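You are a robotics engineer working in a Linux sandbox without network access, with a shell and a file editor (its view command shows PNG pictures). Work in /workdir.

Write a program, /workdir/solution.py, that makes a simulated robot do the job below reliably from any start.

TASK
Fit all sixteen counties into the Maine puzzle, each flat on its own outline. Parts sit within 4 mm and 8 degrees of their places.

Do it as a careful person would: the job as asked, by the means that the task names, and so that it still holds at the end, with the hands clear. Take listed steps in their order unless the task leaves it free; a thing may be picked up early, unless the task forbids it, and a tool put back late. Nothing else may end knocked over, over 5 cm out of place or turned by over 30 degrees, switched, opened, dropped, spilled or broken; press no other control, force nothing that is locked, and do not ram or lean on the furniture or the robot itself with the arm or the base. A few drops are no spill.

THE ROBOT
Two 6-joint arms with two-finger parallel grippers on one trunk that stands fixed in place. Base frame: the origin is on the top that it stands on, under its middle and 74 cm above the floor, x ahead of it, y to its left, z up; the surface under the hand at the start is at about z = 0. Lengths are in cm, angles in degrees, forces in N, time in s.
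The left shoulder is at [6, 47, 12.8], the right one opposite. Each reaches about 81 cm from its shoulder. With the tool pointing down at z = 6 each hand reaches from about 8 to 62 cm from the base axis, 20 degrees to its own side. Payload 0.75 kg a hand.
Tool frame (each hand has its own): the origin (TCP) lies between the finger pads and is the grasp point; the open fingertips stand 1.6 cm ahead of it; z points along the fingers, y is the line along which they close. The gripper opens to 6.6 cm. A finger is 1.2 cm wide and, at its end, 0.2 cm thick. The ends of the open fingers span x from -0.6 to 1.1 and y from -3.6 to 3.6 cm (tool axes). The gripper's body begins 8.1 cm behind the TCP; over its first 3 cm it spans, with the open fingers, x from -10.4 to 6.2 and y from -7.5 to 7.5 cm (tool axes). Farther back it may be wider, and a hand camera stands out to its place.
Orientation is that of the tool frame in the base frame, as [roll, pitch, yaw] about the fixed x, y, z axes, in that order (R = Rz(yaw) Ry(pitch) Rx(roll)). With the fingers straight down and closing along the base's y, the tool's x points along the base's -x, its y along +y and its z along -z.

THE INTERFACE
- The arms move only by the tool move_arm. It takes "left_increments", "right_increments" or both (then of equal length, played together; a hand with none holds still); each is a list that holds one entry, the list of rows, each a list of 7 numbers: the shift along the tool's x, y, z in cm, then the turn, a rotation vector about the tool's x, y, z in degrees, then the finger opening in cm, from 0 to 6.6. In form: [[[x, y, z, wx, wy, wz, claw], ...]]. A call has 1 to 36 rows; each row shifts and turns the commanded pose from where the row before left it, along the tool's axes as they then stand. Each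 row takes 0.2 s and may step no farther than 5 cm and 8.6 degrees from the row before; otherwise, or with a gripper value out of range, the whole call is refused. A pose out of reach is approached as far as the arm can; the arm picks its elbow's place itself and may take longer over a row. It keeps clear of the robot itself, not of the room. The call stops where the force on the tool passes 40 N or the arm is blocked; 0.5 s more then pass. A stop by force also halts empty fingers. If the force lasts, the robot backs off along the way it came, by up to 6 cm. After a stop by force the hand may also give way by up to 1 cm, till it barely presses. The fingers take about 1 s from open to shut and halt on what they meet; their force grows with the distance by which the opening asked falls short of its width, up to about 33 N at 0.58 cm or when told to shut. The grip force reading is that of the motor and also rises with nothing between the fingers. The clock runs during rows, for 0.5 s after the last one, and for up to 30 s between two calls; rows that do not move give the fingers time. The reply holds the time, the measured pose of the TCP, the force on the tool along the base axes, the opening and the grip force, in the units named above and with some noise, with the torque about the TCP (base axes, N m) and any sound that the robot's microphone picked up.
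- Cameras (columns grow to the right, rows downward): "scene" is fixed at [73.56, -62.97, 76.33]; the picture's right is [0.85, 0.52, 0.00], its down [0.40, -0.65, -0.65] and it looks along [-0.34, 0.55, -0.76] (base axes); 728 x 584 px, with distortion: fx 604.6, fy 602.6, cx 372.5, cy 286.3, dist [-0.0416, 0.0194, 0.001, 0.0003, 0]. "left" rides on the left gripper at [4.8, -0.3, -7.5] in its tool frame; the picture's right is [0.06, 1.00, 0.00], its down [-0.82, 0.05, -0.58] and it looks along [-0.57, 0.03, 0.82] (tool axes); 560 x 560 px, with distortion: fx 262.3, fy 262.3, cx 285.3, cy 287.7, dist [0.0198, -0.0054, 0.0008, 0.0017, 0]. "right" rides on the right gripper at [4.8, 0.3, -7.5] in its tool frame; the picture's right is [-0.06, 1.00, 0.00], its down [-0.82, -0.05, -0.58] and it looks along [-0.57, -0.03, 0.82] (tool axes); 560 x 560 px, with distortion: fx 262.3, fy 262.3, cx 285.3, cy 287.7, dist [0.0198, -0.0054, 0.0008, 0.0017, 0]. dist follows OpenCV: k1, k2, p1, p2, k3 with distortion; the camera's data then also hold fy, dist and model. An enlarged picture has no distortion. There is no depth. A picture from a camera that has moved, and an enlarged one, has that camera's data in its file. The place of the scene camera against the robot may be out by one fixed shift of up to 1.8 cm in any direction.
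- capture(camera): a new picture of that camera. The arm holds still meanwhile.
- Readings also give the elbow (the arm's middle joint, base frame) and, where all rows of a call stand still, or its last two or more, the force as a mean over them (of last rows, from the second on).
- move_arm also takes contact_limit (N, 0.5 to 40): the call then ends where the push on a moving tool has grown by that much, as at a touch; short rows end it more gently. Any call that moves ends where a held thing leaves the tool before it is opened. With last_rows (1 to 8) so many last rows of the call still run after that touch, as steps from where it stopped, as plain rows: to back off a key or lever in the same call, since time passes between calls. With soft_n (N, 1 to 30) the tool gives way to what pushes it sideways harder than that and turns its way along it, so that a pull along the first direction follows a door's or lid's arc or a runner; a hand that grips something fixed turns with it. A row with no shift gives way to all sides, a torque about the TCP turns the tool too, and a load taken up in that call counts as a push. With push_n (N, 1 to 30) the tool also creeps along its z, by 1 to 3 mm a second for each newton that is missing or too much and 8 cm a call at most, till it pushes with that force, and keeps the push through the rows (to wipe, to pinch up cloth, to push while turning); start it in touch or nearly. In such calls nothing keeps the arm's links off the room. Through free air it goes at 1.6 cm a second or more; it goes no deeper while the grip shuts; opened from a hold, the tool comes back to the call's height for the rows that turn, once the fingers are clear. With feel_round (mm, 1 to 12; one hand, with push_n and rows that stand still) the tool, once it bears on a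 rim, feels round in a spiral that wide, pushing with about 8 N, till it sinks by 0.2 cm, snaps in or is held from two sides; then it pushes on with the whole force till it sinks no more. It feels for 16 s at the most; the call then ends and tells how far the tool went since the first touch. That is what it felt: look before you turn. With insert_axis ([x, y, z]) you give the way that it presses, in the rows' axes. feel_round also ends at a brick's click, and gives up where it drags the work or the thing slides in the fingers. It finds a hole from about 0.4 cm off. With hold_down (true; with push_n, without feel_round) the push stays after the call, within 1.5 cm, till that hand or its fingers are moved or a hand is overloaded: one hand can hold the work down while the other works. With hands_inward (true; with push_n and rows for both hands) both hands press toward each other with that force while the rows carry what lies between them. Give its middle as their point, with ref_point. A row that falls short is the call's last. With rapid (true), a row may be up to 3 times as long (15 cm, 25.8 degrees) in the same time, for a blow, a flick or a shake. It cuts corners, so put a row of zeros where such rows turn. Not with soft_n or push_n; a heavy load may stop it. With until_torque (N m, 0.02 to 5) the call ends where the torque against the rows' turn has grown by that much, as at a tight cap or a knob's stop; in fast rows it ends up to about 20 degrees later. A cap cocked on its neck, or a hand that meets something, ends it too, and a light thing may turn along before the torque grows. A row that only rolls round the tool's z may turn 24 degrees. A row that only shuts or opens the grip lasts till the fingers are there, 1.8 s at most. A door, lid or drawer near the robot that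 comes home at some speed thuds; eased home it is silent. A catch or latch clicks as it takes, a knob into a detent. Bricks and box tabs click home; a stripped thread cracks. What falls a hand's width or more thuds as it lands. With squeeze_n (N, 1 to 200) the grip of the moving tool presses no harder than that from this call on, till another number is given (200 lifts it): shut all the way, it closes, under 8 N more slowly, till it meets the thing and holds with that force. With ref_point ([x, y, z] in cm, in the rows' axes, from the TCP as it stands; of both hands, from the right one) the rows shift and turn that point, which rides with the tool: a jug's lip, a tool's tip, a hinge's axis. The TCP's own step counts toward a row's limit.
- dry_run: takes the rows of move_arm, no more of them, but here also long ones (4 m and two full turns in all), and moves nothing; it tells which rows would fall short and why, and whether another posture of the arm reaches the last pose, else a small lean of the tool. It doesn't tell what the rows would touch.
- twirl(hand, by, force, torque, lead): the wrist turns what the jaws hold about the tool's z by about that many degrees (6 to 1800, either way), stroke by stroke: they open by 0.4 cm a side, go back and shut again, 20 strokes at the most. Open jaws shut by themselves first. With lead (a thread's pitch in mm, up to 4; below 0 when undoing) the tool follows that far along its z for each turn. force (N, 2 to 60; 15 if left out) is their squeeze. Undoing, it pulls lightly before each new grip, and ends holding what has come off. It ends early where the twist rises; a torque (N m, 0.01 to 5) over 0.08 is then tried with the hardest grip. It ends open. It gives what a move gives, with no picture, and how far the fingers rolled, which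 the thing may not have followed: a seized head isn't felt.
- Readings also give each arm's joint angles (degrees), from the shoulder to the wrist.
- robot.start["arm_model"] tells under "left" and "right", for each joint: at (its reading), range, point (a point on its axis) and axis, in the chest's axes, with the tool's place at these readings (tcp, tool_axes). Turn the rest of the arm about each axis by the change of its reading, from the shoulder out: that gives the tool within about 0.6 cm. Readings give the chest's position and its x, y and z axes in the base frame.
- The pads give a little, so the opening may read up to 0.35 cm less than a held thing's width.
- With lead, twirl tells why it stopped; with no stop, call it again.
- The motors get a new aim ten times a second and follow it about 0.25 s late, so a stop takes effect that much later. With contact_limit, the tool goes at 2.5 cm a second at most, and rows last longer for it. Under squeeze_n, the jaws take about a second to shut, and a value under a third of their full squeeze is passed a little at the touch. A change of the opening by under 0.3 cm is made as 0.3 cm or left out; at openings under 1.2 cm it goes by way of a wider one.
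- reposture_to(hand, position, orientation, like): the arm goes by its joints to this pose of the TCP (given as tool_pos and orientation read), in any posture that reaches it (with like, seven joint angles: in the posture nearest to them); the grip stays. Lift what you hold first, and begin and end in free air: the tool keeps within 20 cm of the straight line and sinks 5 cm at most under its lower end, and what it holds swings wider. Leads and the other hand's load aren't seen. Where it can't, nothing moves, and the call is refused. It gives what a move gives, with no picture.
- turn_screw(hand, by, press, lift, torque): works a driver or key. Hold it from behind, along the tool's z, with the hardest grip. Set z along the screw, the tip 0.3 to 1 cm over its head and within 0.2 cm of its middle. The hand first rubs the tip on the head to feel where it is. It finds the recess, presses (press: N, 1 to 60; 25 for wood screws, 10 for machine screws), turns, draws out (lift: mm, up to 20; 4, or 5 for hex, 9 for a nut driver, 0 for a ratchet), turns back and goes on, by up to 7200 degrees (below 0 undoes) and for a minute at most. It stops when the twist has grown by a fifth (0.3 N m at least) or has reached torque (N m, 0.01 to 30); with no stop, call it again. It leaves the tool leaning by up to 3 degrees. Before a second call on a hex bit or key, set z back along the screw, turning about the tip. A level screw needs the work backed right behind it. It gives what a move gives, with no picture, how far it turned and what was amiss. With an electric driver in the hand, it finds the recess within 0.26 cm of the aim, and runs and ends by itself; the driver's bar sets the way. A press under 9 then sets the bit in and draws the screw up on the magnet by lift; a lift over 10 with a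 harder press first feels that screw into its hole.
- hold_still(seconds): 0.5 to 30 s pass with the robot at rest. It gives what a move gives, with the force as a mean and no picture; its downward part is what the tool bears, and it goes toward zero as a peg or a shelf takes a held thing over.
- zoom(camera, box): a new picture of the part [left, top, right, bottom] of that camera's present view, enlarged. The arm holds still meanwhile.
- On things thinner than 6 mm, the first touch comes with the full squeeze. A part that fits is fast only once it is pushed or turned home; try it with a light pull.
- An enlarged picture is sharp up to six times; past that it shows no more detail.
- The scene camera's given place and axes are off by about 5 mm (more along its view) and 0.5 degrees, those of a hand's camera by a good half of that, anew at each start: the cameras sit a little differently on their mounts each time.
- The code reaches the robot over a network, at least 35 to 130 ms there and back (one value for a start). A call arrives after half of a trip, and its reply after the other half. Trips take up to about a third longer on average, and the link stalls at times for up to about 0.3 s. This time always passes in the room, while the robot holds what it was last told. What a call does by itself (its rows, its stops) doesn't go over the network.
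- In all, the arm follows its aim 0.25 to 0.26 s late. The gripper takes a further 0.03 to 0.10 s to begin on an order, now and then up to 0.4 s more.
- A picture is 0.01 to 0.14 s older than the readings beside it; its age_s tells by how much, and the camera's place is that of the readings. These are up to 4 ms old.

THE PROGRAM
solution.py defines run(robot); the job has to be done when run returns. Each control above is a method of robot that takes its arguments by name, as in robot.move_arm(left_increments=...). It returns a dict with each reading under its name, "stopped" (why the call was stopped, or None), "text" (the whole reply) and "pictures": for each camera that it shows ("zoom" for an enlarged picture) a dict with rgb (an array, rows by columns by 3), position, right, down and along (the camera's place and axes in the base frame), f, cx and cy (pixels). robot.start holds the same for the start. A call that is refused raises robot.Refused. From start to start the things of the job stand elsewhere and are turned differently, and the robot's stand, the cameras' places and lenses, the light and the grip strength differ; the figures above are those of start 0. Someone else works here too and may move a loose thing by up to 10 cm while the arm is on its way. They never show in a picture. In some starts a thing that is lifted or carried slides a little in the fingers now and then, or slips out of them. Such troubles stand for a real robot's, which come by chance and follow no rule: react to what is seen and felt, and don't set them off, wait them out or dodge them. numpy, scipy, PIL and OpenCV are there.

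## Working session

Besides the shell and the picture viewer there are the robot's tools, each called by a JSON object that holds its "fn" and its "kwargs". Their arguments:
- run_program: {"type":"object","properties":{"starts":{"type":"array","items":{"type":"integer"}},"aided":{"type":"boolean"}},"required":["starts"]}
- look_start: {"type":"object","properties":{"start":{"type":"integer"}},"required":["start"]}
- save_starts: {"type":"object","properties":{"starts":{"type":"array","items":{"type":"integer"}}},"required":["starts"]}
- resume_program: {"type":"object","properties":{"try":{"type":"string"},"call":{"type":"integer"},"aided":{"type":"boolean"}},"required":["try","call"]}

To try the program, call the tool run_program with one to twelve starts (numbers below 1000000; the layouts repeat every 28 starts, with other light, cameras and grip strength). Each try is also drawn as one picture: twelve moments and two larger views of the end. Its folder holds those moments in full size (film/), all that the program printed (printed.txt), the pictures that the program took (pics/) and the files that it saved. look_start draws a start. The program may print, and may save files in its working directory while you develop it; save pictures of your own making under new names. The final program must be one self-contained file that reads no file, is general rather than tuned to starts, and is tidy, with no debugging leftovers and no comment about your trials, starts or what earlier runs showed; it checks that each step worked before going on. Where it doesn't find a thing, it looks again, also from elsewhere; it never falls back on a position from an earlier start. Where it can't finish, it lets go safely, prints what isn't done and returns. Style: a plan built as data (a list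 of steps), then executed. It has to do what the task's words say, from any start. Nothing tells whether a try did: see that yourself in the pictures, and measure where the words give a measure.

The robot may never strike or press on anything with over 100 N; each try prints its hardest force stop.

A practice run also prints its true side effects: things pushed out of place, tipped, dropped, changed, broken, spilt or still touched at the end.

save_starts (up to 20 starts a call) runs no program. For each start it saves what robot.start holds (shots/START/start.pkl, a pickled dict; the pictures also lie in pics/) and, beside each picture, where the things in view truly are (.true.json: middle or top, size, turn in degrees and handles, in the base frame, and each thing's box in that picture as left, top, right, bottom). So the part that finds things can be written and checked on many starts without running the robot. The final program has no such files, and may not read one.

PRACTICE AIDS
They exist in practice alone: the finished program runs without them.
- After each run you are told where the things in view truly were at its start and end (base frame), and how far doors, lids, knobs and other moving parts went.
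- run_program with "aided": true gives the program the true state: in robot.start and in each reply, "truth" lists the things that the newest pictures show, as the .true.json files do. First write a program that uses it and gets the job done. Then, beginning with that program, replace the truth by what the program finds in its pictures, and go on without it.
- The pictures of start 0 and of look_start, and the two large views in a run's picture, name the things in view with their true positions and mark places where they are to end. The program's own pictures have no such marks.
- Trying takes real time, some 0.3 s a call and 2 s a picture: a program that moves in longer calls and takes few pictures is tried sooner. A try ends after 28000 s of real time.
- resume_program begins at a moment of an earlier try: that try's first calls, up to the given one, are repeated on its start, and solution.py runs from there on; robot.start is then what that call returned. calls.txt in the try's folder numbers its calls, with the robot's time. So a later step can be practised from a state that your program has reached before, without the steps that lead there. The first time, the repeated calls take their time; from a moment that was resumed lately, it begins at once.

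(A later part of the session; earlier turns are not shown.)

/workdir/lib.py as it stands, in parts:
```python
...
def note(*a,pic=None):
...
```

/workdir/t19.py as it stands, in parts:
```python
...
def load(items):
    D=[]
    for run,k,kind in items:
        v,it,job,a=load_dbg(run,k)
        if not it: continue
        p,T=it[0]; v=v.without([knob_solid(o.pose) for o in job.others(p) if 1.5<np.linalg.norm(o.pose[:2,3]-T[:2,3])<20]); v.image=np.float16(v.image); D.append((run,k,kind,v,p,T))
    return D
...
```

```bash
cd /workdir && cat t23.py && cat t22.py && cat lib.py rec.py dev_solution.py ed.py digest.py show2.py
```

```text
# collects views with true piece poses (by colour-blind edge search), rebalanced
from lib import *
import lib,sys,re
def edge_map(view,cells,pitch):
    px=view.project(cells); mid=cells[cells.shape[0]//2,cells.shape[1]//2]
    soft=copy.copy(view); soft.image=cv2.GaussianBlur(view.image,(0,0),max(.3,.5*pitch*view.scale(mid)))
    level=np.log(soft.colours(px)+40)
    gx,gy=(cv2.Sobel(level,-1,*d)/4 for d in ((1,0),(0,1)))
    ok=cv2.erode(np.uint8(view.shows(px)),np.ones((3,3)))
    return np.float32(np.dstack([(gx*gx-gy*gy).sum(2),2*(gx*gy).sum(2)])*(ok/((gx*gx+gy*gy).sum(2)+.08**2))[...,None])
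def spot2(view,piece,around,count=4):
    pitch=max(piece.radius/28,.08); half=int(piece.radius/pitch)+2; m=piece.radius+3
    cells=grid_points(around[:2]-m,around[:2]+m,pitch,around[2]+THICKNESS); E=edge_map(view,cells,pitch)
    pts,dirs=sample_outline(piece.outline,pitch/2,.1); found=[]
    for yaw in range(0,360,4):
        R=rot('z',yaw)[:2,:2]; c,r=np.int32(np.round(pts@R.T/pitch)+half).T; d=dirs@R.T
        t=np.zeros((2*half+1,2*half+1,2),np.float32); np.add.at(t,(r,c),np.c_[d[:,1]**2-d[:,0]**2,-2*d[:,0]*d[:,1]]/len(pts))
        _,s,_,(c,r)=cv2.minMaxLoc(cv2.matchTemplate(E,t,cv2.TM_CCORR)); found.append((s,flat_pose(*cells[r+half,c+half,:2],around[2],yaw)))
    out=[]
    for s,T in sorted(found,key=lambda x:-x[0]):
        if len(out)<count and all(np.linalg.norm(T[:2,3]-o[:2,3])>1 or abs(wrapped(yaw_of(T)-yaw_of(o)))>15 for _,o in out): out.append((s,T))
    return out
def mat_cast(v,job,it):
    v=v.without_pieces([(p,p.pose) for p in job.others()]+it,1.0)
    P=grid_points(-MAT_HALF+1,MAT_HALF-1,.5,MAT_TOP).reshape(-1,3); P=P[(signed_distance(FRAME,apply(inverse(job.frame),P))>2)&((P-v.eye)@v.pose[:3,2]>3)]
    if not len(P): return None
    px=v.project(P)[None]; c=v.colours(px)[v.shows(px)]
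    return np.median(c,0)/np.median(c,0)[1] if len(c)>40 else None
if __name__=='__main__':
  gate=lib.paint_likeness; lib.paint_likeness=lambda rgb,c,f=1:np.ones(np.shape(rgb)[:-1])
  for run in sys.argv[1:]:
    items=[]; cast={}; seen=set(); t=time.time(); last=None
    for l in open(f'runs/{run}/log.txt'):
        m=re.match(r'\[(\d+)\] identify (\w+) (\w+) (None|\((\d+), ([\d.]+)).*<(\d+)>',l)
        if not m or m[1]==last: continue
        last=m[1]
        v,it,job,a=load_dbg(run,int(m[7])); c=mat_cast(v,job,it)
        if c is not None: cast.setdefault(m[3],[]).append(c)
        ray=v.pose[:3,:3]@np.r_[(v.size/2-v.centre)/v.focal,1]; p=job.pieces[m[2]]
        around=v.eye+ray*(.6-v.eye[2])/ray[2]
        if p.pose is not None and np.linalg.norm(p.pose[:2,3]-around[:2])<p.radius+3: around=p.pose[:3,3].copy()
        around[2]=job.ground(around)
        key=(m[2],m[3],*np.round(around[:2]/4))
        if key in seen: continue
        seen.add(key); old=float(m[6] or 0)
        H=spot2(v,p,around); F=[Fit(piece_edges(p),[v],T,(5,5,10,1,1,.3),(.5,.35,.25)+FINE) for s,T in H]
        b=int(np.argmax([f.share*(f.count>20) for f in F])); f=F[b]
        items.append((int(m[7]),p.name,m[3],f.pose,f.share,f.count,old,H[b][0],b,around))
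    pickle.dump((items,{k:np.median(x,0) for k,x in cast.items()}),open(f'/tmp/id_{run}.pkl','wb'))
    print(run,len(items),f'{time.time()-t:.0f}s','lost:',[(i[0],i[1][:4],round(i[4],2),i[6]) for i in items if i[6]>.74 and i[4]<.85],'gained:',[(i[0],i[1][:4],i[2][0],round(i[4],2),i[5],round(i[7],2)) for i in items if i[6]<=.74 and i[4]>.7],'rank>0',sum(i[8]>0 and i[4]>.8 for i in items),flush=True)
from lib import *
import sys,re
for run in sys.argv[1:]:
    out={}
    for l in open(f'runs/{run}/log.txt'):
        m=re.match(r'\[\d+\] identify (\w+) (\w+) .*<(\d+)>',l)
        if not m: continue
        v,it,job,a=load_dbg(run,int(m[3]))
        v=v.without_pieces([(p,p.pose) for p in job.others()]+it,1.0)
        P=grid_points(-MAT_HALF+1,MAT_HALF-1,.5,MAT_TOP).reshape(-1,3); P=P[(signed_distance(FRAME,apply(inverse(job.frame),P))>2)&((P-v.eye)@v.pose[:3,2]>3)]
        if not len(P): continue
        px=v.project(P)[None]; c=v.colours(px)[v.shows(px)]
        if len(c)>40: c=np.median(c,0); out.setdefault(m[2],[]).append([np.log(c[0]/c[1]),np.log(c[2]/c[1]),c[1]])
    print(run[4:],' | '.join(f"{k[0]} R {np.percentile(np.array(x)[:,0],[5,50,95]).round(2)} B {np.percentile(np.array(x)[:,1],[5,50,95]).round(2)} G {np.percentile(np.array(x)[:,2],[5,95]).round()}" for k,x in sorted(out.items())).replace('  ',' '))
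import pickle,json,time,glob,os
for _f in sorted(glob.glob('/workdir/src/p[0-9]_*.py')): exec(compile(open(_f).read(),_f,'exec'))
np.set_printoptions(suppress=True,precision=3,linewidth=220)
def picpose(p):
    R=np.array([p['right'],p['down'],p['along']]).T; u,_,v=np.linalg.svd(R); return pose(u@v,p['position'])
def truth_frame(T):
    f=T['puzzle frame']; return flat_pose(*f['centre'][:2],0,f['yaw'])
def truth_piece(T,p):
    t=T[p.name.lower()+' piece']; mid=(p.outline.max(0)+p.outline.min(0))/2
    R=rot('z',t['yaw']); return inverse(truth_frame(T))@pose(R,np.array(t['centre'][:2]+[t['foot_top_z'][0]])-R@np.r_[mid,0])
def draw_piece(im,v,p,T,col=(255,255,255),k=1):
    for z in (0,THICKNESS):
        cv2.polylines(im,[np.int32(16*(k*(v.project(apply(T,at_height(p.outline,z)))+.5)-.5))],True,col,1,cv2.LINE_AA,4)
    cv2.polylines(im,[cv2.convexHull(np.int32(16*(k*(v.project(knob_solid(T,0))+.5)-.5)))],True,col,1,cv2.LINE_AA,4)
def bgr(v): return np.ascontiguousarray(np.uint8(np.clip(v.image,0,255))[...,::-1])
def sheet(ims,n,path='/workdir/view/a.png',w=400):
    ims=[cv2.resize(i,(w,w*ims[0].shape[0]//ims[0].shape[1]),interpolation=cv2.INTER_AREA) for i in ims]; ims+=[ims[0]*0]*(-len(ims)%n)
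    cv2.imwrite(path,np.vstack([np.hstack(ims[i:i+n]) for i in range(0,len(ims),n)]))
_LOG={'f':None,'r':None,'n':0}
def brief(T): return np.r_[T[:3,3],yaw_of(T),tilt_of(T)].round(2)
def note(*a,pic=None):
    if _LOG['f'] is None: return
    tag=''
    if pic:
        v,items=pic; _LOG['n']+=1; tag=f" <{_LOG['n']}>"; im=bgr(v); im[v.hidden>0]=im[v.hidden>0]*.6+[0,0,60]
        for p,T in items: draw_piece(im,v,p,T)
        os.makedirs('dbg',exist_ok=True); job=_LOG.get('job'); w=copy.copy(v); w.image=cv2.imencode('.png',np.uint8(np.clip(v.image*.8,0,255)))[1]; w.hidden=cv2.imencode('.png',v.hidden)[1]
        pickle.dump((w.__dict__,[(p.name,T) for p,T in items],job.frame,{n:p.pose for n,p in job.pieces.items()},a[:1]),open(f"dbg/{_LOG['n']:03d}.pkl",'wb')); cv2.imwrite(f"dbg/{_LOG['n']:03d}.jpg",im)
    if a or tag: print(f"[{_LOG['r'].n}]",*[np.array2string(x,precision=2,max_line_width=200,separator=' ').replace('  ',' ') if isinstance(x,np.ndarray) else x for x in a],tag,file=_LOG['f'],flush=True)
def start_log(r,job): _LOG.update(f=open('log.txt','w'),r=r,n=0,job=job)
def load_dbg(run,k):
    d,items,frame,poses,a=pickle.load(open(f'/workdir/runs/{run}/dbg/{k:03d}.pkl','rb')); v=View.__new__(View); v.__dict__.update(d)
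    v.image=np.float32(cv2.imdecode(v.image,-1))/.8; v.hidden=cv2.imdecode(v.hidden,-1)
    job=Job.__new__(Job); job.frame=frame; job.pieces={n:Piece(n) for n in COUNTIES}
    for n,T in poses.items(): job.pieces[n].pose=T
    return v,[(job.pieces[n],T) for n,T in items],job,a
def draw_matches(v,edges,T,reach=.08,k=2):
    im=cv2.resize(bgr(v),None,fx=k,fy=k,interpolation=cv2.INTER_CUBIC); im[cv2.resize(v.hidden,None,fx=k,fy=k,interpolation=0)>0]//=2
    for (pts,px,nr,n),col in zip(edges(v,T,reach),((255,0,0),(0,0,255))):
        for a,b in zip(v.project(apply(T,pts)),px):
            cv2.circle(im,tuple(np.int32((k*(b+.5)-.5)*16)),24,col,-1,cv2.LINE_AA,4); cv2.circle(im,tuple(np.int32((k*(a+.5)-.5)*16)),10,(255,255,255),-1,cv2.LINE_AA,4)
    return im
"""Development recorder: logs replies."""
class Rec:
    def __init__(s, robot, note=print):
        s._r = robot; s.start = robot.start; s.Refused = robot.Refused; s.n = 0; s.clock = 0; s.last = None; s.note = note; s.replies = []
    def __getattr__(s, name):
        f = getattr(s._r, name)
        def call(**k):
            rep = f(**k); s.n += 1; s.last = rep
            if 'clock' in rep: s.clock = rep['clock']
            if rep.get('stopped'): s.note('STOP', name, rep['stopped'])
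            return rep
        return call
import sys,pickle; sys.path.insert(0,'/workdir')
import numpy as np, lib
from rec import Rec
def run(robot):
    r=Rec(robot,lib.note); D=[]; drive=lib.Arm.drive
    def logged(s,path,stride=3.5,free=True):
        before=(r.n,s.hand,s.joints.copy(),s.aim.copy(),s.bias.copy(),np.array(path),stride,free,bool(s.load))
        drive(s,path,stride,free); D.append(before+(s.aim.copy(),s.joints.copy(),s.bias.copy(),s.usual_bias.copy()))
    lib.Arm.drive=logged
    try: lib.run(r)
    finally:
        pickle.dump((D,{h:(a.sightings,a.errors,a.base,a.mount) for h,a in lib._LOG['job'].arms.items()}),open('drives.pkl','wb'))
        lib.Arm.drive=drive
def sub(path, old, new, count=1):
    path='/workdir/src/'+[f for f in __import__('os').listdir('/workdir/src') if f.startswith(path)][0]
    s=open(path).read()
    assert s.count(old)>=1, (path, old)
    open(path,'w').write(s.replace(old,new,count))
import sys,re,glob
for pat in sys.argv[1:]:
  for d in sorted(glob.glob(f'runs/{pat}*')):
    try: L=open(f'{d}/log.txt').read().splitlines()
    except OSError: continue
    out=[]; n=0; last=0
    for l in L:
        if '=====' in l: n+=1
        if 'STOP' in l or 'SETBACK' in l or 'BIAS' in l or '] room' in l: out.append('\n    '+l[:170]+'\n  ')
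        m=re.match(r'\[(\d+)\] STEP (\w+) (?:(\w+) )?(True|False) (\d+)',l)
        if m and (int(m[1])>last or m[4]=='False'):
            out.append(f"{m[3][:4] if m[2]=='fit' else m[2][:4]}{'' if m[4]=='True' else ':FAIL'}{'x%d'%n if n>1 else ''}+{int(m[1])-last}"); n=0; last=int(m[1])
    print(d[5:],' '.join(out),'total',last)
import sys,cv2,numpy as np,glob
n=int(sys.argv[1]); w=int(sys.argv[2]); ims=[]
for spec in sys.argv[3:]:
    run,i=spec.split(':'); 
    path=glob.glob(f'runs/{run.replace("s","_start")}/pics/{int(i[1:]):03d}_*.png')[0] if i[0]=='p' else f'runs/{run.replace("s","_start")}/dbg/{int(i):03d}.jpg'
    im=cv2.imread(path); h=im.shape[0]*w//im.shape[1]; im=cv2.resize(im,(w,h),interpolation=cv2.INTER_AREA); im=np.pad(im,((0,w-h),(0,0),(0,0))); cv2.putText(im,spec,(4,16),0,.5,(0,255,255),2); ims.append(im)
ims+=[ims[0]*0]*(-len(ims)%n)
cv2.imwrite('view/a.png',np.vstack([np.hstack(ims[i:i+n]) for i in range(0,len(ims),n)]))
```

```bash
cd /workdir && ls runs | tail -30; ls runs/022* | head -30; du -sh runs; df -h . | tail -1; cat t19.py t20.py t21.py | head -150
```

```text
006_start12
006_start4
007_start12
007_start4
008_start4
014_start26
014_start4
014_start72
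015_start26
016_start12
017_start12
018_start12
018_start4
019_start1
019_start12
019_start4
019_start7
020_start7
021_start12
021_start7
022_start1000
022_start1001
022_start1002
022_start1003
022_start1004
022_start1005
022_start1006
022_start1007
022_start1008
022_start26
runs/022_start1000:
calls.txt
dbg
drives.pkl
film
film.png
log.txt
pics
printed.txt
solution.py

runs/022_start1001:
calls.txt
dbg
drives.pkl
film
film.png
log.txt
pics
printed.txt
solution.py

runs/022_start1002:
calls.txt
dbg
drives.pkl
film
film.png
log.txt
pics
5.1G	runs
/dev/vda        252G  8.0G   74G  10% /
# benchmark of edge matcher variants on logged views
from lib import *
import lib,sys,re
def collect(runs,step=1):
    out=[]
    for run in runs:
        L=open(f'runs/{run}/log.txt').read().splitlines(); seen=set()
        for i,l in enumerate(L):
            m=re.match(r'\[\d+\] (identify|resight|piece) .*<(\d+)>',l)
            if not m or 'None' in l: continue
            s=re.search(r'\((\d+), ([\d.]+),',l) if m[1]=='identify' else None
            if s and float(s[2])<.64: continue
            out.append((run,int(m[2]),m[1]+('S' if ' scene ' in l else '')))
            if m[1]=='piece' and i+1<len(L) and re.match(r'\[\d+\]\s+<',L[i+1]): out.append((run,int(m[2])+1,'wide'))
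    return out[::step]
def load(items):
    D=[]
    for run,k,kind in items:
        v,it,job,a=load_dbg(run,k)
        if not it: continue
        p,T=it[0]; v=v.without([knob_solid(o.pose) for o in job.others(p) if 1.5<np.linalg.norm(o.pose[:2,3]-T[:2,3])<20]); v.image=np.float16(v.image); D.append((run,k,kind,v,p,T))
    return D
def bench(D,tag,show=6):
    rng=np.random.default_rng(0); R=[]
    for run,k,kind,v,p,T in D:
        v=copy.copy(v); v.image=np.float32(v.image)
        f=Fit(lib.piece_edges(p),[v],stepped(T,rng.normal(size=6)*[0,0,1,.08,.08,0]),(2,2,3,.2,.2,.2),(0.3,)+FINE)
        R.append((f.share if f.in_view>15 else np.nan,f.count,np.linalg.norm(np.cross(f.pose[:3,3]-T[:3,3],unit(T[:3,3]-v.eye)))))
    R=np.array(R); K=np.array([d[2] for d in D])
    print(tag,' '.join(f"{k}:{np.nanmean(R[K==k,0]):.3f}/{(R[K==k,0]<.75).sum()}/{(R[K==k,0]<.6).sum()}" for k in sorted(set(K))),'dev',np.percentile(R[:,2],[50,90,99]),
          ' '.join(f'{D[i][0][2:3]}s{D[i][0][9:]}:{D[i][1]}={R[i,0]:.2f}' for i in np.argsort(R[:,0])[:show]),flush=True)
    return R
SRC=open('src/p2_vision.py').read()
def variant(*subs):
    s=SRC
    for a,b in subs:
        assert a in s,a; s=s.replace(a,b)
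    exec(s[:s.index('class View')]+s[s.index('def match_edges'):s.index('class Fit')],lib.__dict__)
if __name__=='__main__':
    D=load(collect(['021_start7','021_start12'],2 )+collect(['019_start1','019_start4'],7)); print(len(D))
    K=lambda c:('np.log((rgb + 20) / (deep + 20))',f'np.log((rgb + 20 + {c}*deep.max(-1,keepdims=True)) / (deep + 20 + {c}*deep.max(-1,keepdims=True)))')
    B=lambda s:('    inner, outer = np.roll(profile, 5, 1), np.roll(profile, -5, 1)',f'    soft = gaussian_filter1d(profile, {s}, axis=1)\n    inner, outer = np.roll(soft, 5, 1), np.roll(soft, -5, 1)')
    S=lambda a,b:('np.minimum(sharpness / 6, 1 + sharpness / 60)',f'np.minimum(sharpness / {a}, 1 + sharpness / {b})')
    V={'base':[], 'K.3':[K(.3)], 'B2':[B(2)], 'K.3B2':[K(.3),B(2)], 'K.3S':[K(.3),S(6,25)], 'K.6B1.5':[K(.6),B(1.5)],'K.3B1.5S':[K(.3),B(1.5),S(6,25)],'K.15B1.5':[K(.15),B(1.5)]}
    for n in list(V)[int(sys.argv[1])::2]:
        variant(*V[n]); bench(D,n)
from t19 import *
D=load([c for c in collect([sys.argv[1]]) if c[2].startswith('identify')]); out=[]; true=[]
for run,k,kind,v,p,T in D:
    v=copy.copy(v); v.image=np.float32(v.image)
    for n in COUNTIES:
        o=Piece(n)
        if o.colour==p.colour or {o.colour,p.colour} in ({'pink','red'},{'green','teal'},{'orange','red'},{'orange','yellow'}):
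            f=recognise(v,o,T[:3,3])
            if n==p.name: true.append((round(f.share,2) if f else 0,k))
            elif f and f.share>.55: out.append((round(f.share,2),round(f.count/len(sample_outline(o.outline,EDGE_PITCH,.1)[0]),2),n[:4],p.name[:4],k,kind[8:]))
print(sorted(true)[:5]); print(sorted(out)[::-1][:14])
from lib import *
import sys,re
for run in sys.argv[1:]:
    L=open(f'runs/{run}/log.txt').read().splitlines(); R=[]
    for i,l in enumerate(L):
        m=re.match(r'\[\d+\] piece 2 .*<(\d+)>',l)
        if not m or not re.match(r'\[\d+\]\s+<',L[i+1]): continue
        k=int(m[1]); vs=[]
        for j in (k,k+1):
            v,it,job,a=load_dbg(run,j); p,T=it[0]
            vs.append(v.without([knob_solid(o.pose) for o in job.others(p) if np.linalg.norm(o.pose[:2,3]-T[:2,3])<20]))
        f=Fit(piece_edges(p),vs,p.pose,(2,2,3,.2,.2,.2),(.3,)+FINE); c=step_between(p.pose,f.pose); R.append(np.r_[f.share,c,step_between(p.pose,T)])
        if f.share<.8 or abs(c[5])>.2 or np.abs(c[:2]).max()>2.5: print(k,p.name,f.count,round(f.share,2),c.round(2),'old',step_between(p.pose,T).round(2))
    R=np.array(R); print(run,R[:,0].mean(),np.sqrt((R[:,1:]**2).mean(0)))
```

```bash
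cd /workdir && cp -r src src_v3 && cat > build.py <<'EOF'
import glob,re,subprocess
text=''.join(open(f).read() for f in sorted(glob.glob('/workdir/src/p[0-9]_*.py')))
text=''.join(l for l in text.splitlines(True) if not l.rstrip().endswith('#D'))
open('/workdir/solution.py','w').write(text)
compile(text,'solution.py','exec')
print(len(text.splitlines()),'lines; longest',max(map(len,text.splitlines())),'; note' , 'note(' in text)
EOF
python build.py; python digest.py 022 | cut -c1-420 | head -150
```

```text
1425 lines; longest 123 ; note False
022_start1000 park+2 find+6 cali+26 cali+27 surv+19 Yorkx2+49 Oxfox2+48 Cumb+29 Aroo+34 Wash+24 Hanc+26 Peno+40 Pisc+29 Some+41 Wald+39 Knox+35 Lincx2+44 Saga+33 Andr+33 Kennx2+42 Fran+32 revi+18 revi+17 park+2 total 695
022_start1001 park+2 find+6 cali+26 cali+27 surv+20 Yorkx2+47 Oxfo+33 Cumb+38 Aroo+34 
    [235] SETBACK fit Washington Washington is gone 
   Washx3+54 Hanc+26 Peno+34 Piscx2+50 Some+40 Wald+31 Knox+35 
    [503] SETBACK fit Lincoln no hand can take Lincoln where it lies 
   
    [507] SETBACK fit Lincoln no hand can take Lincoln where it lies 
   
    [510] SETBACK fit Lincoln no hand can take Lincoln where it lies 
   
    [513] SETBACK fit Lincoln no hand can take Lincoln where it lies 
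   Linc:FAILx4+10 Saga+26 Andr+29 Kennx2+58 Fran+37 revi+17 
    [680] room -0.007 {'Knox': np.float64(0.057)} 
   
    [705] room 0.03 {'Knox': np.float64(0.016)} 
   
    [754] BIAS [ 0.03 1.45 -3.32 -0.3  1.49 0.37] [ 35.89 51.8  40.9  11.32 61.83 -29.18] 
   
    [757] BIAS [-0.01 1.33 -3.24 -0.82 1.68 0.58] [ 35.74 51.53 46.77 13.32 55.74 -31.96] 
   
    [800] room 0.024 {'Knox': np.float64(0.025)} 
   
    [812] SETBACK fit Lincoln Knox is not where it should be 
   Lincx7+185 revi+17 
    [882] room 0.037 {} 
   
    [884] SETBACK fit Knox Knox is gone 
   
    [884] room 0.037 {} 
   
    [918] room 0.037 {} 
   
    [934] SETBACK fit Knox Knox is gone 
   
    [934] room 0.037 {} 
   
    [970] SETBACK fit Knox Knox is not where it should be 
   Knox:FAILx3+88 Linc+4 park+2 total 976
022_start1002 park+2 find+6 cali+26 cali+27 surv+19 York+30 Oxfo+28 Cumb+64 Aroo+26 
    [231] SETBACK fit Washington Washington lies otherwise than it did 
   Washx3+45 Hanc+24 Peno+36 Pisc+31 Some+34 Wald+29 Knox+35 Lincx2+56 Saga+31 Andrx2+45 Kenn+31 Fran+32 revi+18 revi+17 park+2 total 694
022_start1003 park+2 find+6 cali:FAIL+104 total 112
022_start1004 park+2 find+6 cali+26 cali+27 surv+19 York+31 Oxfo+31 Cumb+31 Aroo+25 Wash+33 Hanc+31 Peno+26 Pisc+31 Some+30 Wald+30 Knox+39 Linc+46 Saga+42 Andr+43 Kenn+26 Fran+34 revi+18 revi+17 park+2 total 646
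022_start1005 park+2 find+6 cali+26 cali+27 surv+31 
    [95] SETBACK fit York York is gone 
   
    [101] SETBACK fit York York is gone 
   
    [107] SETBACK fit York York is gone 
   
    [113] SETBACK fit York York is gone 
   York:FAILx4+21 Oxfox2+41 Cumb+45 Aroo+36 
    [250] SETBACK fit Washington Washington is gone 
   
    [256] SETBACK fit Washington Washington is gone 
   
    [262] SETBACK fit Washington Washington is gone 
   
    [268] SETBACK fit Washington Washington is gone 
   Wash:FAILx5+33 Hanc+33 
    [304] SETBACK fit Penobscot Penobscot is gone 
   
    [322] SETBACK fit Penobscot Penobscot is gone 
   
    [340] SETBACK fit Penobscot Penobscot is gone 
   
    [358] SETBACK fit Penobscot Penobscot is gone 
   Peno:FAILx4+57 Pisc+34 Some+29 
    [437] SETBACK fit Waldo Waldo is gone 
   
    [443] SETBACK fit Waldo Waldo is gone 
   
    [449] SETBACK fit Waldo Waldo is gone 
   
    [455] SETBACK fit Waldo Waldo is gone 
   Wald:FAILx5+34 Knox+27 Lincx2+50 Saga+30 Andr+41 Kennx2+48 Fran+36 revi+14 
    [701] room -0.009 {'Cumberland': np.float64(0.04)} 
   
    [728] room 0.005 {'Cumberland': np.float64(0.027)} 
   
    [747] SETBACK fit York York is gone 
   
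    [747] room 0.001 {'Cumberland': np.float64(0.031)} 
   
    [760] room -0.016 {'Cumberland': np.float64(0.048)} 
   
    [779] SETBACK fit York York is gone 
   
    [779] room 0.005 {'Cumberland': np.float64(0.027)} 
   
    [799] room 0.004 {'Cumberland': np.float64(0.028)} 
   
    [824] SETBACK fit York York is gone 
   
    [824] room 0.005 {'Cumberland': np.float64(0.027)} 
   
    [852] room 0.047 {} 
   
    [858] SETBACK fit York York is gone 
   York:FAILx11+157 
    [864] SETBACK fit Washington Washington is gone 
   
    [870] SETBACK fit Washington Washington is gone 
   
    [876] SETBACK fit Washington Washington is gone 
   
    [882] SETBACK fit Washington Washington is gone 
   Wash:FAILx4+24 
    [882] room 0.024 {'Piscataquis': np.float64(0.017)} 
   
    [895] room 0.046 {} 
   
    [913] SETBACK fit Penobscot Penobscot is gone 
   
    [913] room 0.046 {} 
   
    [931] SETBACK fit Penobscot Penobscot is gone 
   
    [931] room 0.046 {} 
   
    [949] SETBACK fit Penobscot Penobscot is gone 
   
    [949] room 0.046 {} 
   
    [967] SETBACK fit Penobscot Penobscot is gone 
   Peno:FAILx5+85 
    [967] room -0.004 {'Hancock': np.float64(0.013), 'Kennebec': np.float64(0.024)} 
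   
    [981] room 0.02 {} 
   
    [987] SETBACK fit Waldo Waldo is gone 
   
    [987] room 0.02 {} 
   
    [1034] room 0.02 {} 
   
    [1040] SETBACK fit Waldo Waldo is gone 
   
    [1040] room 0.02 {} 
   Wald:FAILx3+120 revi+14 
    [1101] room 0.032 {} 
   
    [1106] SETBACK fit York York is gone 
   
    [1106] room 0.032 {} 
   
    [1112] SETBACK fit York York is gone 
   
    [1112] room 0.032 {} 
   
```

```bash
cd /workdir && grep -n "calib\|track" runs/022_start1003/log.txt | head -40 | cut -c1-150; ls runs/022_start1003/pics | head -60 | tr '\n' ' '; grep "calib" runs/022_start26/log.txt | cut -c1-150
```

```text
3:[11] track 669 0.86 [-0.02 0.01 0.02] 
4:[11] calib right 622 0.93 [-0.95 -2.9  0.79 -0.85 0.69 0.85] 
5:[14] track 528 0.84 [-0. -0. 0.] 
6:[14] calib right 442 0.72 [ 0.96 0.55 0.76 -0.37 0.25 -0.06] 
7:[17] track 668 0.86 [ 0. 0. -0.] 
8:[17] calib right 186 0.48 [-2.3  1.96 0.25 -0.46 -0.22 -0.13] 
9:[21] track 437 0.82 [ 0.01 -0.  0. ] 
10:[21] calib right 172 0.39 [-2.84 -0.54 -0.05 -0.07 -1.22 -0.2 ] 
11:[24] track 400 0.82 [ 0.01 -0.  0. ] 
12:[24] calib right 165 0.31 [-0.51 -0.58 0.12 0.06 0.08 -0.11] 
13:[28] track 490 0.83 [-0.02 0.  -0. ] 
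14:[28] calib right 123 0.3 [-3.03 0.01 -0.31 -0.06 -0.5  0.07] 
15:[31] track 666 0.86 [-0. 0. -0.] 
16:[31] calib right 104 0.41 [-1.77 -2.21 -0.96 0.64 -0.31 -0.5 ] 
17:[34] track 596 0.84 [-0. -0. 0.] 
18:[34] calib right 164 0.39 [ 0.48 0.52 -0.61 -0.49 0.52 0.2 ] 
19:[37] track 682 0.87 [ 0.01 -0.  0. ] 
20:[37] calib right 243 0.4 [-1.59 -0.33 -0.39 0.08 -0.53 -0.27] 
21:[40] track 522 0.83 [ 0. -0. -0.] 
22:[40] calib right 169 0.28 [ 1.37 -0.85 -1.82 0.47 0.88 -0.15] 
23:[43] track 669 0.86 [ 0. -0. -0.] 
24:[43] calib right 180 0.47 [-2.3  1.95 0.24 -0.47 -0.22 -0.13] 
25:[47] track 441 0.83 [ 0.01 -0.  0. ] 
26:[47] calib right 177 0.4 [-2.84 -0.54 -0.07 -0.1 -1.21 -0.21] 
27:[50] track 399 0.82 [ 0.01 -0.  0. ] 
28:[50] calib right 168 0.32 [-0.48 -0.55 0.13 0.07 0.11 -0.12] 
29:[54] track 488 0.83 [-0.02 0.  -0. ] 
30:[54] calib right 107 0.26 [-3.26 1.22 0.34 -0.4 -0.6  0.02] 
31:[57] track 675 0.87 [ 0. -0. -0.] 
32:[57] calib right 106 0.42 [-1.83 -2.19 -0.98 0.67 -0.31 -0.49] 
33:[60] track 597 0.84 [ 0. -0. 0.] 
34:[60] calib right 164 0.39 [ 0.46 0.5 -0.62 -0.48 0.53 0.18] 
35:[63] track 678 0.86 [0. 0. 0.] 
36:[63] calib right 207 0.34 [ 0.71 -0.31 -0.73 0.07 0.33 -0.09] 
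37:[66] track 515 0.83 [-0. -0. 0.] 
38:[66] calib right 174 0.29 [ 1.28 -1.06 -1.87 0.54 0.89 -0.21] 
39:[69] track 670 0.86 [ 0. 0. -0.] 
40:[69] calib right 188 0.48 [-2.27 1.92 0.22 -0.46 -0.21 -0.12] 
41:[73] track 446 0.84 [ 0.01 -0.  0. ] 
42:[73] calib right 176 0.39 [-2.8 -0.59 -0.12 -0.09 -1.22 -0.2 ] 
000_left.json 000_left.png 000_right.json 000_right.png 000_scene.json 000_scene.png 003_zoom.json 003_zoom.png 004_zoom.json 004_zoom.png 006_zoom.json 006_zoom.png 007_zoom.json 007_zoom.png 008_zoom.json 008_zoom.png 009_zoom.json 009_zoom.png 011_zoom.json 011_zoom.png 012_zoom.json 012_zoom.png 015_zoom.json 015_zoom.png 016_zoom.json 016_zoom.png 018_zoom.json 018_zoom.png 020_zoom.json 020_zoom.png 024_zoom.json 024_zoom.png 025_zoom.json 025_zoom.png 028_zoom.json 028_zoom.png 029_zoom.json 029_zoom.png 033_zoom.json 033_zoom.png 034_zoom.json 034_zoom.png 037_zoom.json 037_zoom.png 038_zoom.json 038_zoom.png 040_zoom.json 040_zoom.png 041_zoom.json 041_zoom.png 044_zoom.json 044_zoom.png 045_zoom.json 045_zoom.png 047_zoom.json 047_zoom.png 048_zoom.json 048_zoom.png 051_zoom.json 051_zoom.png [11] calib right 605 0.98 [-3.57 0.33 -2.22 0.44 0.68 0.28] 
[14] calib right 594 0.98 [-0.29 0.  0.31 -0.44 0.17 0.12] 
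[17] calib right 348 1.0 [ 0.15 -0.05 -0.05 -0.11 -0.06 0.02] 
[21] calib right 449 1.0 [-0.22 0.21 0.23 -0.03 0.09 0.05] 
[24] calib right 538 1.0 [ 0.21 0.1 -0.05 -0.03 0.08 -0.02] 
[28] calib right 406 1.0 [-0.01 0.08 -0.11 -0.04 0.01 -0. ] 
[31] calib right 217 0.98 [ 0.14 0.05 0.08 -0.03 0.03 0.01] 
[34] calib right 440 0.99 [-0.1  0.03 0.05 -0.01 -0.09 0.01] 
[34] STEP calibrate right True 56 
[38] calib left 543 0.99 [-1.96 1.89 -2.57 -0.62 0.85 0.02] 
[41] calib left 554 1.0 [ 0.18 0.18 -0.06 -0.06 0.01 -0.03] 
[44] calib left 444 1.0 [ 0.21 -0.02 0.05 0.1 -0.15 -0.06] 
[48] calib left 309 0.62 [ 1.01 1.39 -0.2 -0.26 0.46 -0.05] 
[51] calib left 434 0.98 [-0.1 -0.01 -0.04 0.22 0.22 -0.03] 
[55] calib left 455 1.0 [ 0.05 -0.19 -0.  -0.  0.03 0.01] 
[58] calib left 130 0.54 [-0.06 -0.05 0.08 0.01 -0.02 0.03] 
[61] calib left 103 0.31 [ 0.08 0.08 -0.05 -0.02 0.05 0. ] 
[61] STEP calibrate left True 108 
```

```bash
cd /workdir && python - <<'EOF'
import glob,json
for r in ('022_start1003','022_start26'):
    L=[]
    for f in sorted(glob.glob(f'runs/{r}/pics/*.json'))[:48]:
        j=json.load(open(f)); L.append((f.split('/')[-1][:3],round(j.get('f',0)),round(j['position'][2])))
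    print(L)
print(j)
EOF
head -30 runs/022_start1003/calls.txt | cut -c1-120
```

```text
[('000', 262, 35), ('000', 262, 38), ('000', 537, 83), ('003', 521, 83), ('004', 1438, 83), ('006', 3132, 83), ('007', 3186, 83), ('008', 3193, 83), ('009', 3166, 83), ('011', 266, 21), ('012', 1438, 83), ('015', 266, 17), ('016', 1438, 83), ('018', 266, 17), ('020', 1438, 83), ('024', 266, 17), ('025', 1438, 83), ('028', 266, 15), ('029', 1438, 83), ('033', 266, 16), ('034', 1438, 83), ('037', 266, 14), ('038', 1438, 83), ('040', 266, 22), ('041', 1438, 83), ('044', 266, 21), ('045', 1438, 83), ('047', 266, 17), ('048', 1438, 83), ('051', 266, 17), ('052', 1438, 83), ('056', 266, 17), ('057', 1438, 83), ('060', 266, 15), ('061', 1438, 83), ('065', 266, 16), ('066', 1438, 83), ('069', 266, 14), ('070', 1438, 83), ('072', 266, 22), ('073', 1438, 83), ('076', 266, 21), ('077', 1438, 83), ('079', 266, 17), ('080', 1438, 83), ('083', 266, 17), ('084', 1438, 83), ('088', 266, 17)]
[('000', 262, 29), ('000', 262, 29), ('000', 528, 85), ('003', 513, 85), ('004', 1416, 85), ('006', 3112, 85), ('007', 2928, 85), ('008', 3150, 85), ('009', 3115, 85), ('011', 266, 21), ('012', 1409, 85), ('015', 266, 16), ('016', 1409, 85), ('019', 266, 17), ('020', 1409, 85), ('024', 266, 16), ('025', 1409, 85), ('028', 266, 15), ('029', 1409, 85), ('033', 266, 16), ('034', 1409, 85), ('037', 266, 14), ('038', 1409, 85), ('040', 266, 22), ('041', 1409, 85), ('045', 266, 21), ('046', 1409, 85), ('049', 266, 16), ('050', 1409, 85), ('053', 266, 16), ('054', 1409, 85), ('058', 266, 16), ('059', 1409, 85), ('062', 266, 15), ('063', 1409, 85), ('067', 266, 16), ('068', 1409, 85), ('071', 266, 14), ('072', 1409, 85), ('074', 266, 22), ('075', 1409, 85), ('078', 1409, 85), ('079', 513, 85), ('080', 2640, 85), ('081',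 1799, 85), ('082', 3136, 85), ('083', 2418, 85), ('084', 3120, 85)]
{'position': [81.81, 47.63, 84.56], 'right': [-0.7157, 0.6985, 0.0], 'down': [0.5566, 0.5703, -0.6042], 'along': [-0.422, -0.4324, -0.7968], 'f': 3119.9, 'cx': 791.9, 'cy': 956.7, 'age_s': 0.081}
1 1.9 s reposture_to
2 4.0 s reposture_to
3 4.1 s zoom
4 5.5 s zoom
5 5.6 s zoom
6 5.7 s zoom
7 5.8 s zoom
8 5.8 s zoom
9 9.0 s move_arm
10 9.1 s zoom
11 9.2 s zoom
12 11.7 s move_arm
13 11.7 s zoom
14 11.8 s zoom
15 16.6 s move_arm
16 16.7 s zoom
17 16.7 s zoom
18 24.8 s move_arm
19 29.2 s move_arm
20 29.2 s zoom
21 29.3 s zoom
22 33.9 s move_arm
23 34.0 s zoom
24 34.0 s zoom
25 42.0 s move_arm
26 43.6 s move_arm
27 43.7 s zoom
28 43.7 s zoom
29 51.0 s move_arm
30 51.0 s zoom
```

```bash
cd /workdir && python show2.py 4 380 022s1003:p11 022s1003:p15 022s1003:p18 022s1003:p24 022s1003:p28 022s1003:p33 022s1003:p37 022s1003:p3 022s26:p45 022s26:p49 022s26:p58 022s26:p71
```

```text
(no output)
```

View /workdir/view/a.png

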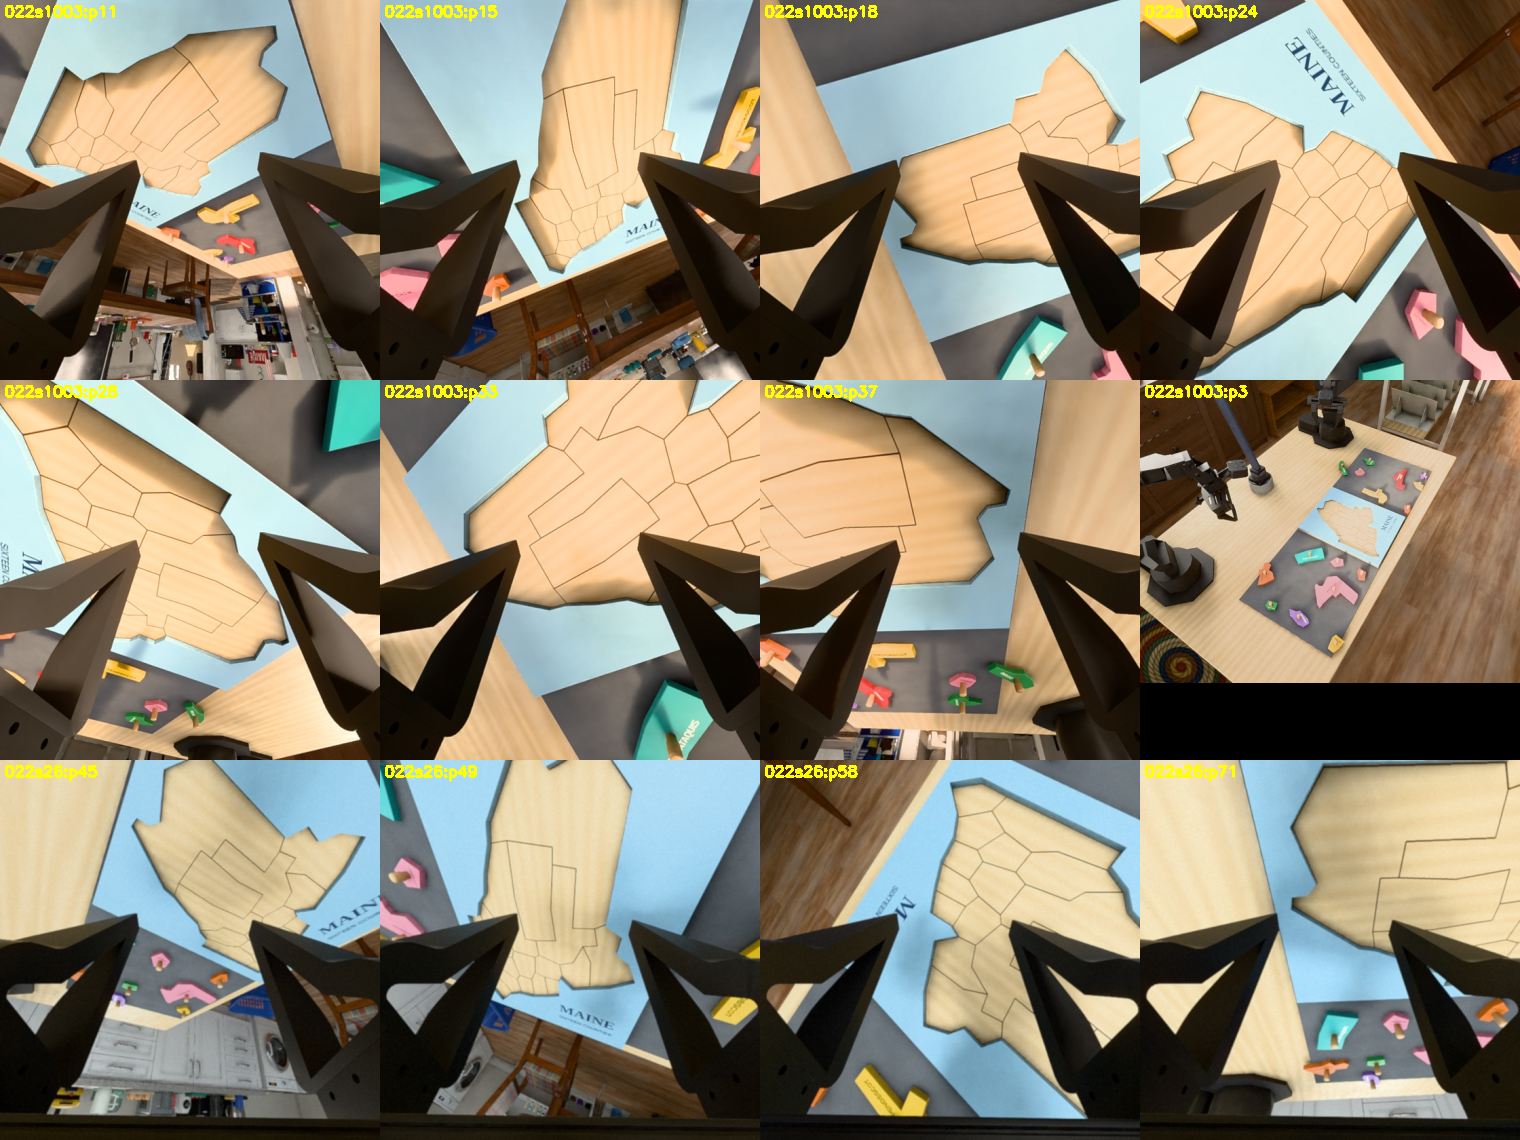

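```bash
cd /workdir && grep -n "identify" runs/022_start1008/log.txt | head -40 | cut -c1-150;  python show2.py 2 760 022s1008:p3 022s1005:p3 022s1001:p3 022s26:p3
```

```text
38:[65] identify Aroostook scene (322, 0.94, array([-27.35,  -7.71,   0.7 , -14.09,   0.1 ]))  <1>
39:[66] identify Somerset scene (244, 0.99, array([41.61, -4.7 ,  0.4 , 71.94,  0.29]))  <2>
40:[67] identify Piscataquis scene (201, 1.0, array([-22.29,   7.67,   0.65,  14.07,   0.18]))  <3>
41:[68] identify Penobscot scene (250, 1.0, array([ 23.24,  -2.84,   0.73, -62.87,   0.32]))  <4>
42:[69] identify Washington scene (55, 0.3, array([  9.47, -24.15,  -0.19,  58.92,   9.89]))  <5>
43:[70] identify Washington scene (3, 0.02, array([ 35.19, -23.23,  -0.  ,  58.08,   0.48]))  <6>
44:[71] identify Washington scene (5, 0.03, array([ 45.27, -22.28,   0.01, -95.96,   0.37]))  <7>
45:[72] identify Oxford scene (179, 0.98, array([32.71, 16.87,  0.42, 89.76,  1.4 ]))  <8>
46:[73] identify Franklin scene (120, 0.94, array([-40.24,  -3.12,   0.75, -26.74,   0.7 ]))  <9>
47:[74] identify Hancock scene (119, 1.0, array([35.72, 10.02,  0.52, -1.22,  0.85]))  <10>
48:[75] identify Kennebec scene (44, 0.44, array([  21.96,  -15.83,    0.56, -111.74,    4.43]))  <11>
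49:[76] identify Kennebec scene (28, 0.3, array([-42.47, -15.35,   0.55, -63.64,  10.55]))  <12>
50:[77] identify Waldo scene (82, 1.0, array([28.72, 11.13,  0.64, 84.2 ,  0.11]))  <13>
51:[78] identify Cumberland scene (36, 0.41, array([ 45.8 ,  -4.33,   0.  , -80.02,   5.8 ]))  <14>
52:[79] identify Cumberland scene (86, 0.99, array([-17.54,  -3.6 ,   0.85,   1.88,   0.62]))  <15>
53:[80] identify York scene (88, 0.92, array([  22.32,  -15.71,    0.66, -129.51,    0.77]))  <16>
54:[81] identify Androscoggin scene (75, 1.0, array([-17.68, -11.06,   0.53,  31.73,   0.19]))  <17>
55:[82] identify Lincoln scene (82, 0.99, array([ 35.19, -15.9 ,   0.56, 171.35,   0.17]))  <18>
56:[83] identify Sagadahoc scene (61, 0.84, array([-41.56,   6.58,   0.63,   9.72,   0.73]))  <19>
57:[84] identify Knox scene (64, 1.0, array([ 40.49, -13.08,   0.54,   3.95,   0.9 ]))  <20>
58:[90] identify Washington left (5, 0.03, array([  5.96, -23.47,  -0.01,  51.77,   0.36]))  <21>
59:[90] identify Washington left (24, 0.14, array([  5.9 , -22.64,   0.73,  60.26,   4.09]))  <22>
60:[90] identify Washington left (7, 0.04, array([ 12.68, -22.36,   1.45,  46.82,   1.55]))  <23>
61:[97] identify Washington left (54, 0.31, array([-35.24, -24.98,  -0.02, 156.72,   4.68]))  <24>
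62:[97] identify Washington left (56, 0.33, array([-34.13, -24.23,   0.66, 155.8 ,   3.4 ]))  <25>
63:[97] identify Washington left (52, 0.3, array([-32.88, -23.5 ,   1.48, 157.16,   4.48]))  <26>
64:[98] identify Washington left (36, 0.21, array([-16.24, -23.01,  -0.06, -94.42,   2.37]))  <27>
65:[98] identify Washington left (29, 0.17, array([-25.55, -26.1 ,   0.87,  -0.48,   3.42]))  <28>
66:[98] identify Washington left (35, 0.2, array([-16.32, -21.6 ,   1.34, -93.52,   1.07]))  <29>
67:[99] identify Washington left (25, 0.14, array([-18.43, -23.71,  -0.1 ,  47.24,   7.37]))  <30>
68:[99] identify Washington left (27, 0.16, array([ -18.5 ,  -23.11,    0.67, -100.57,    7.18]))  <31>
69:[99] identify Washington left (32, 0.18, array([-18.06, -22.43,   1.37, -98.29,   8.93]))  <32>
70:[106] identify Washington left (24, 0.13, array([ 36.13, -22.46,  -0.04,  90.05,   3.4 ]))  <33>
71:[106] identify Washington left (22, 0.12, array([ 36.45, -21.91,   0.67,  89.91,   3.84]))  <34>
72:[106] identify Washington left (20, 0.11, array([ 36.61, -21.39,   1.37,  89.94,   5.57]))  <35>
73:[107] identify Washington left None  <36>
74:[107] identify Washington left None  <37>
75:[107] identify Washington left None  <38>
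76:[111] identify Washington right (37, 0.21, array([-62.49, -26.29,   0.13, 138.06,   0.84]))  <39>
77:[111] identify Washington right (37, 0.21, array([-61.86, -25.19,   0.83, 138.2 ,   0.07]))  <40>
```

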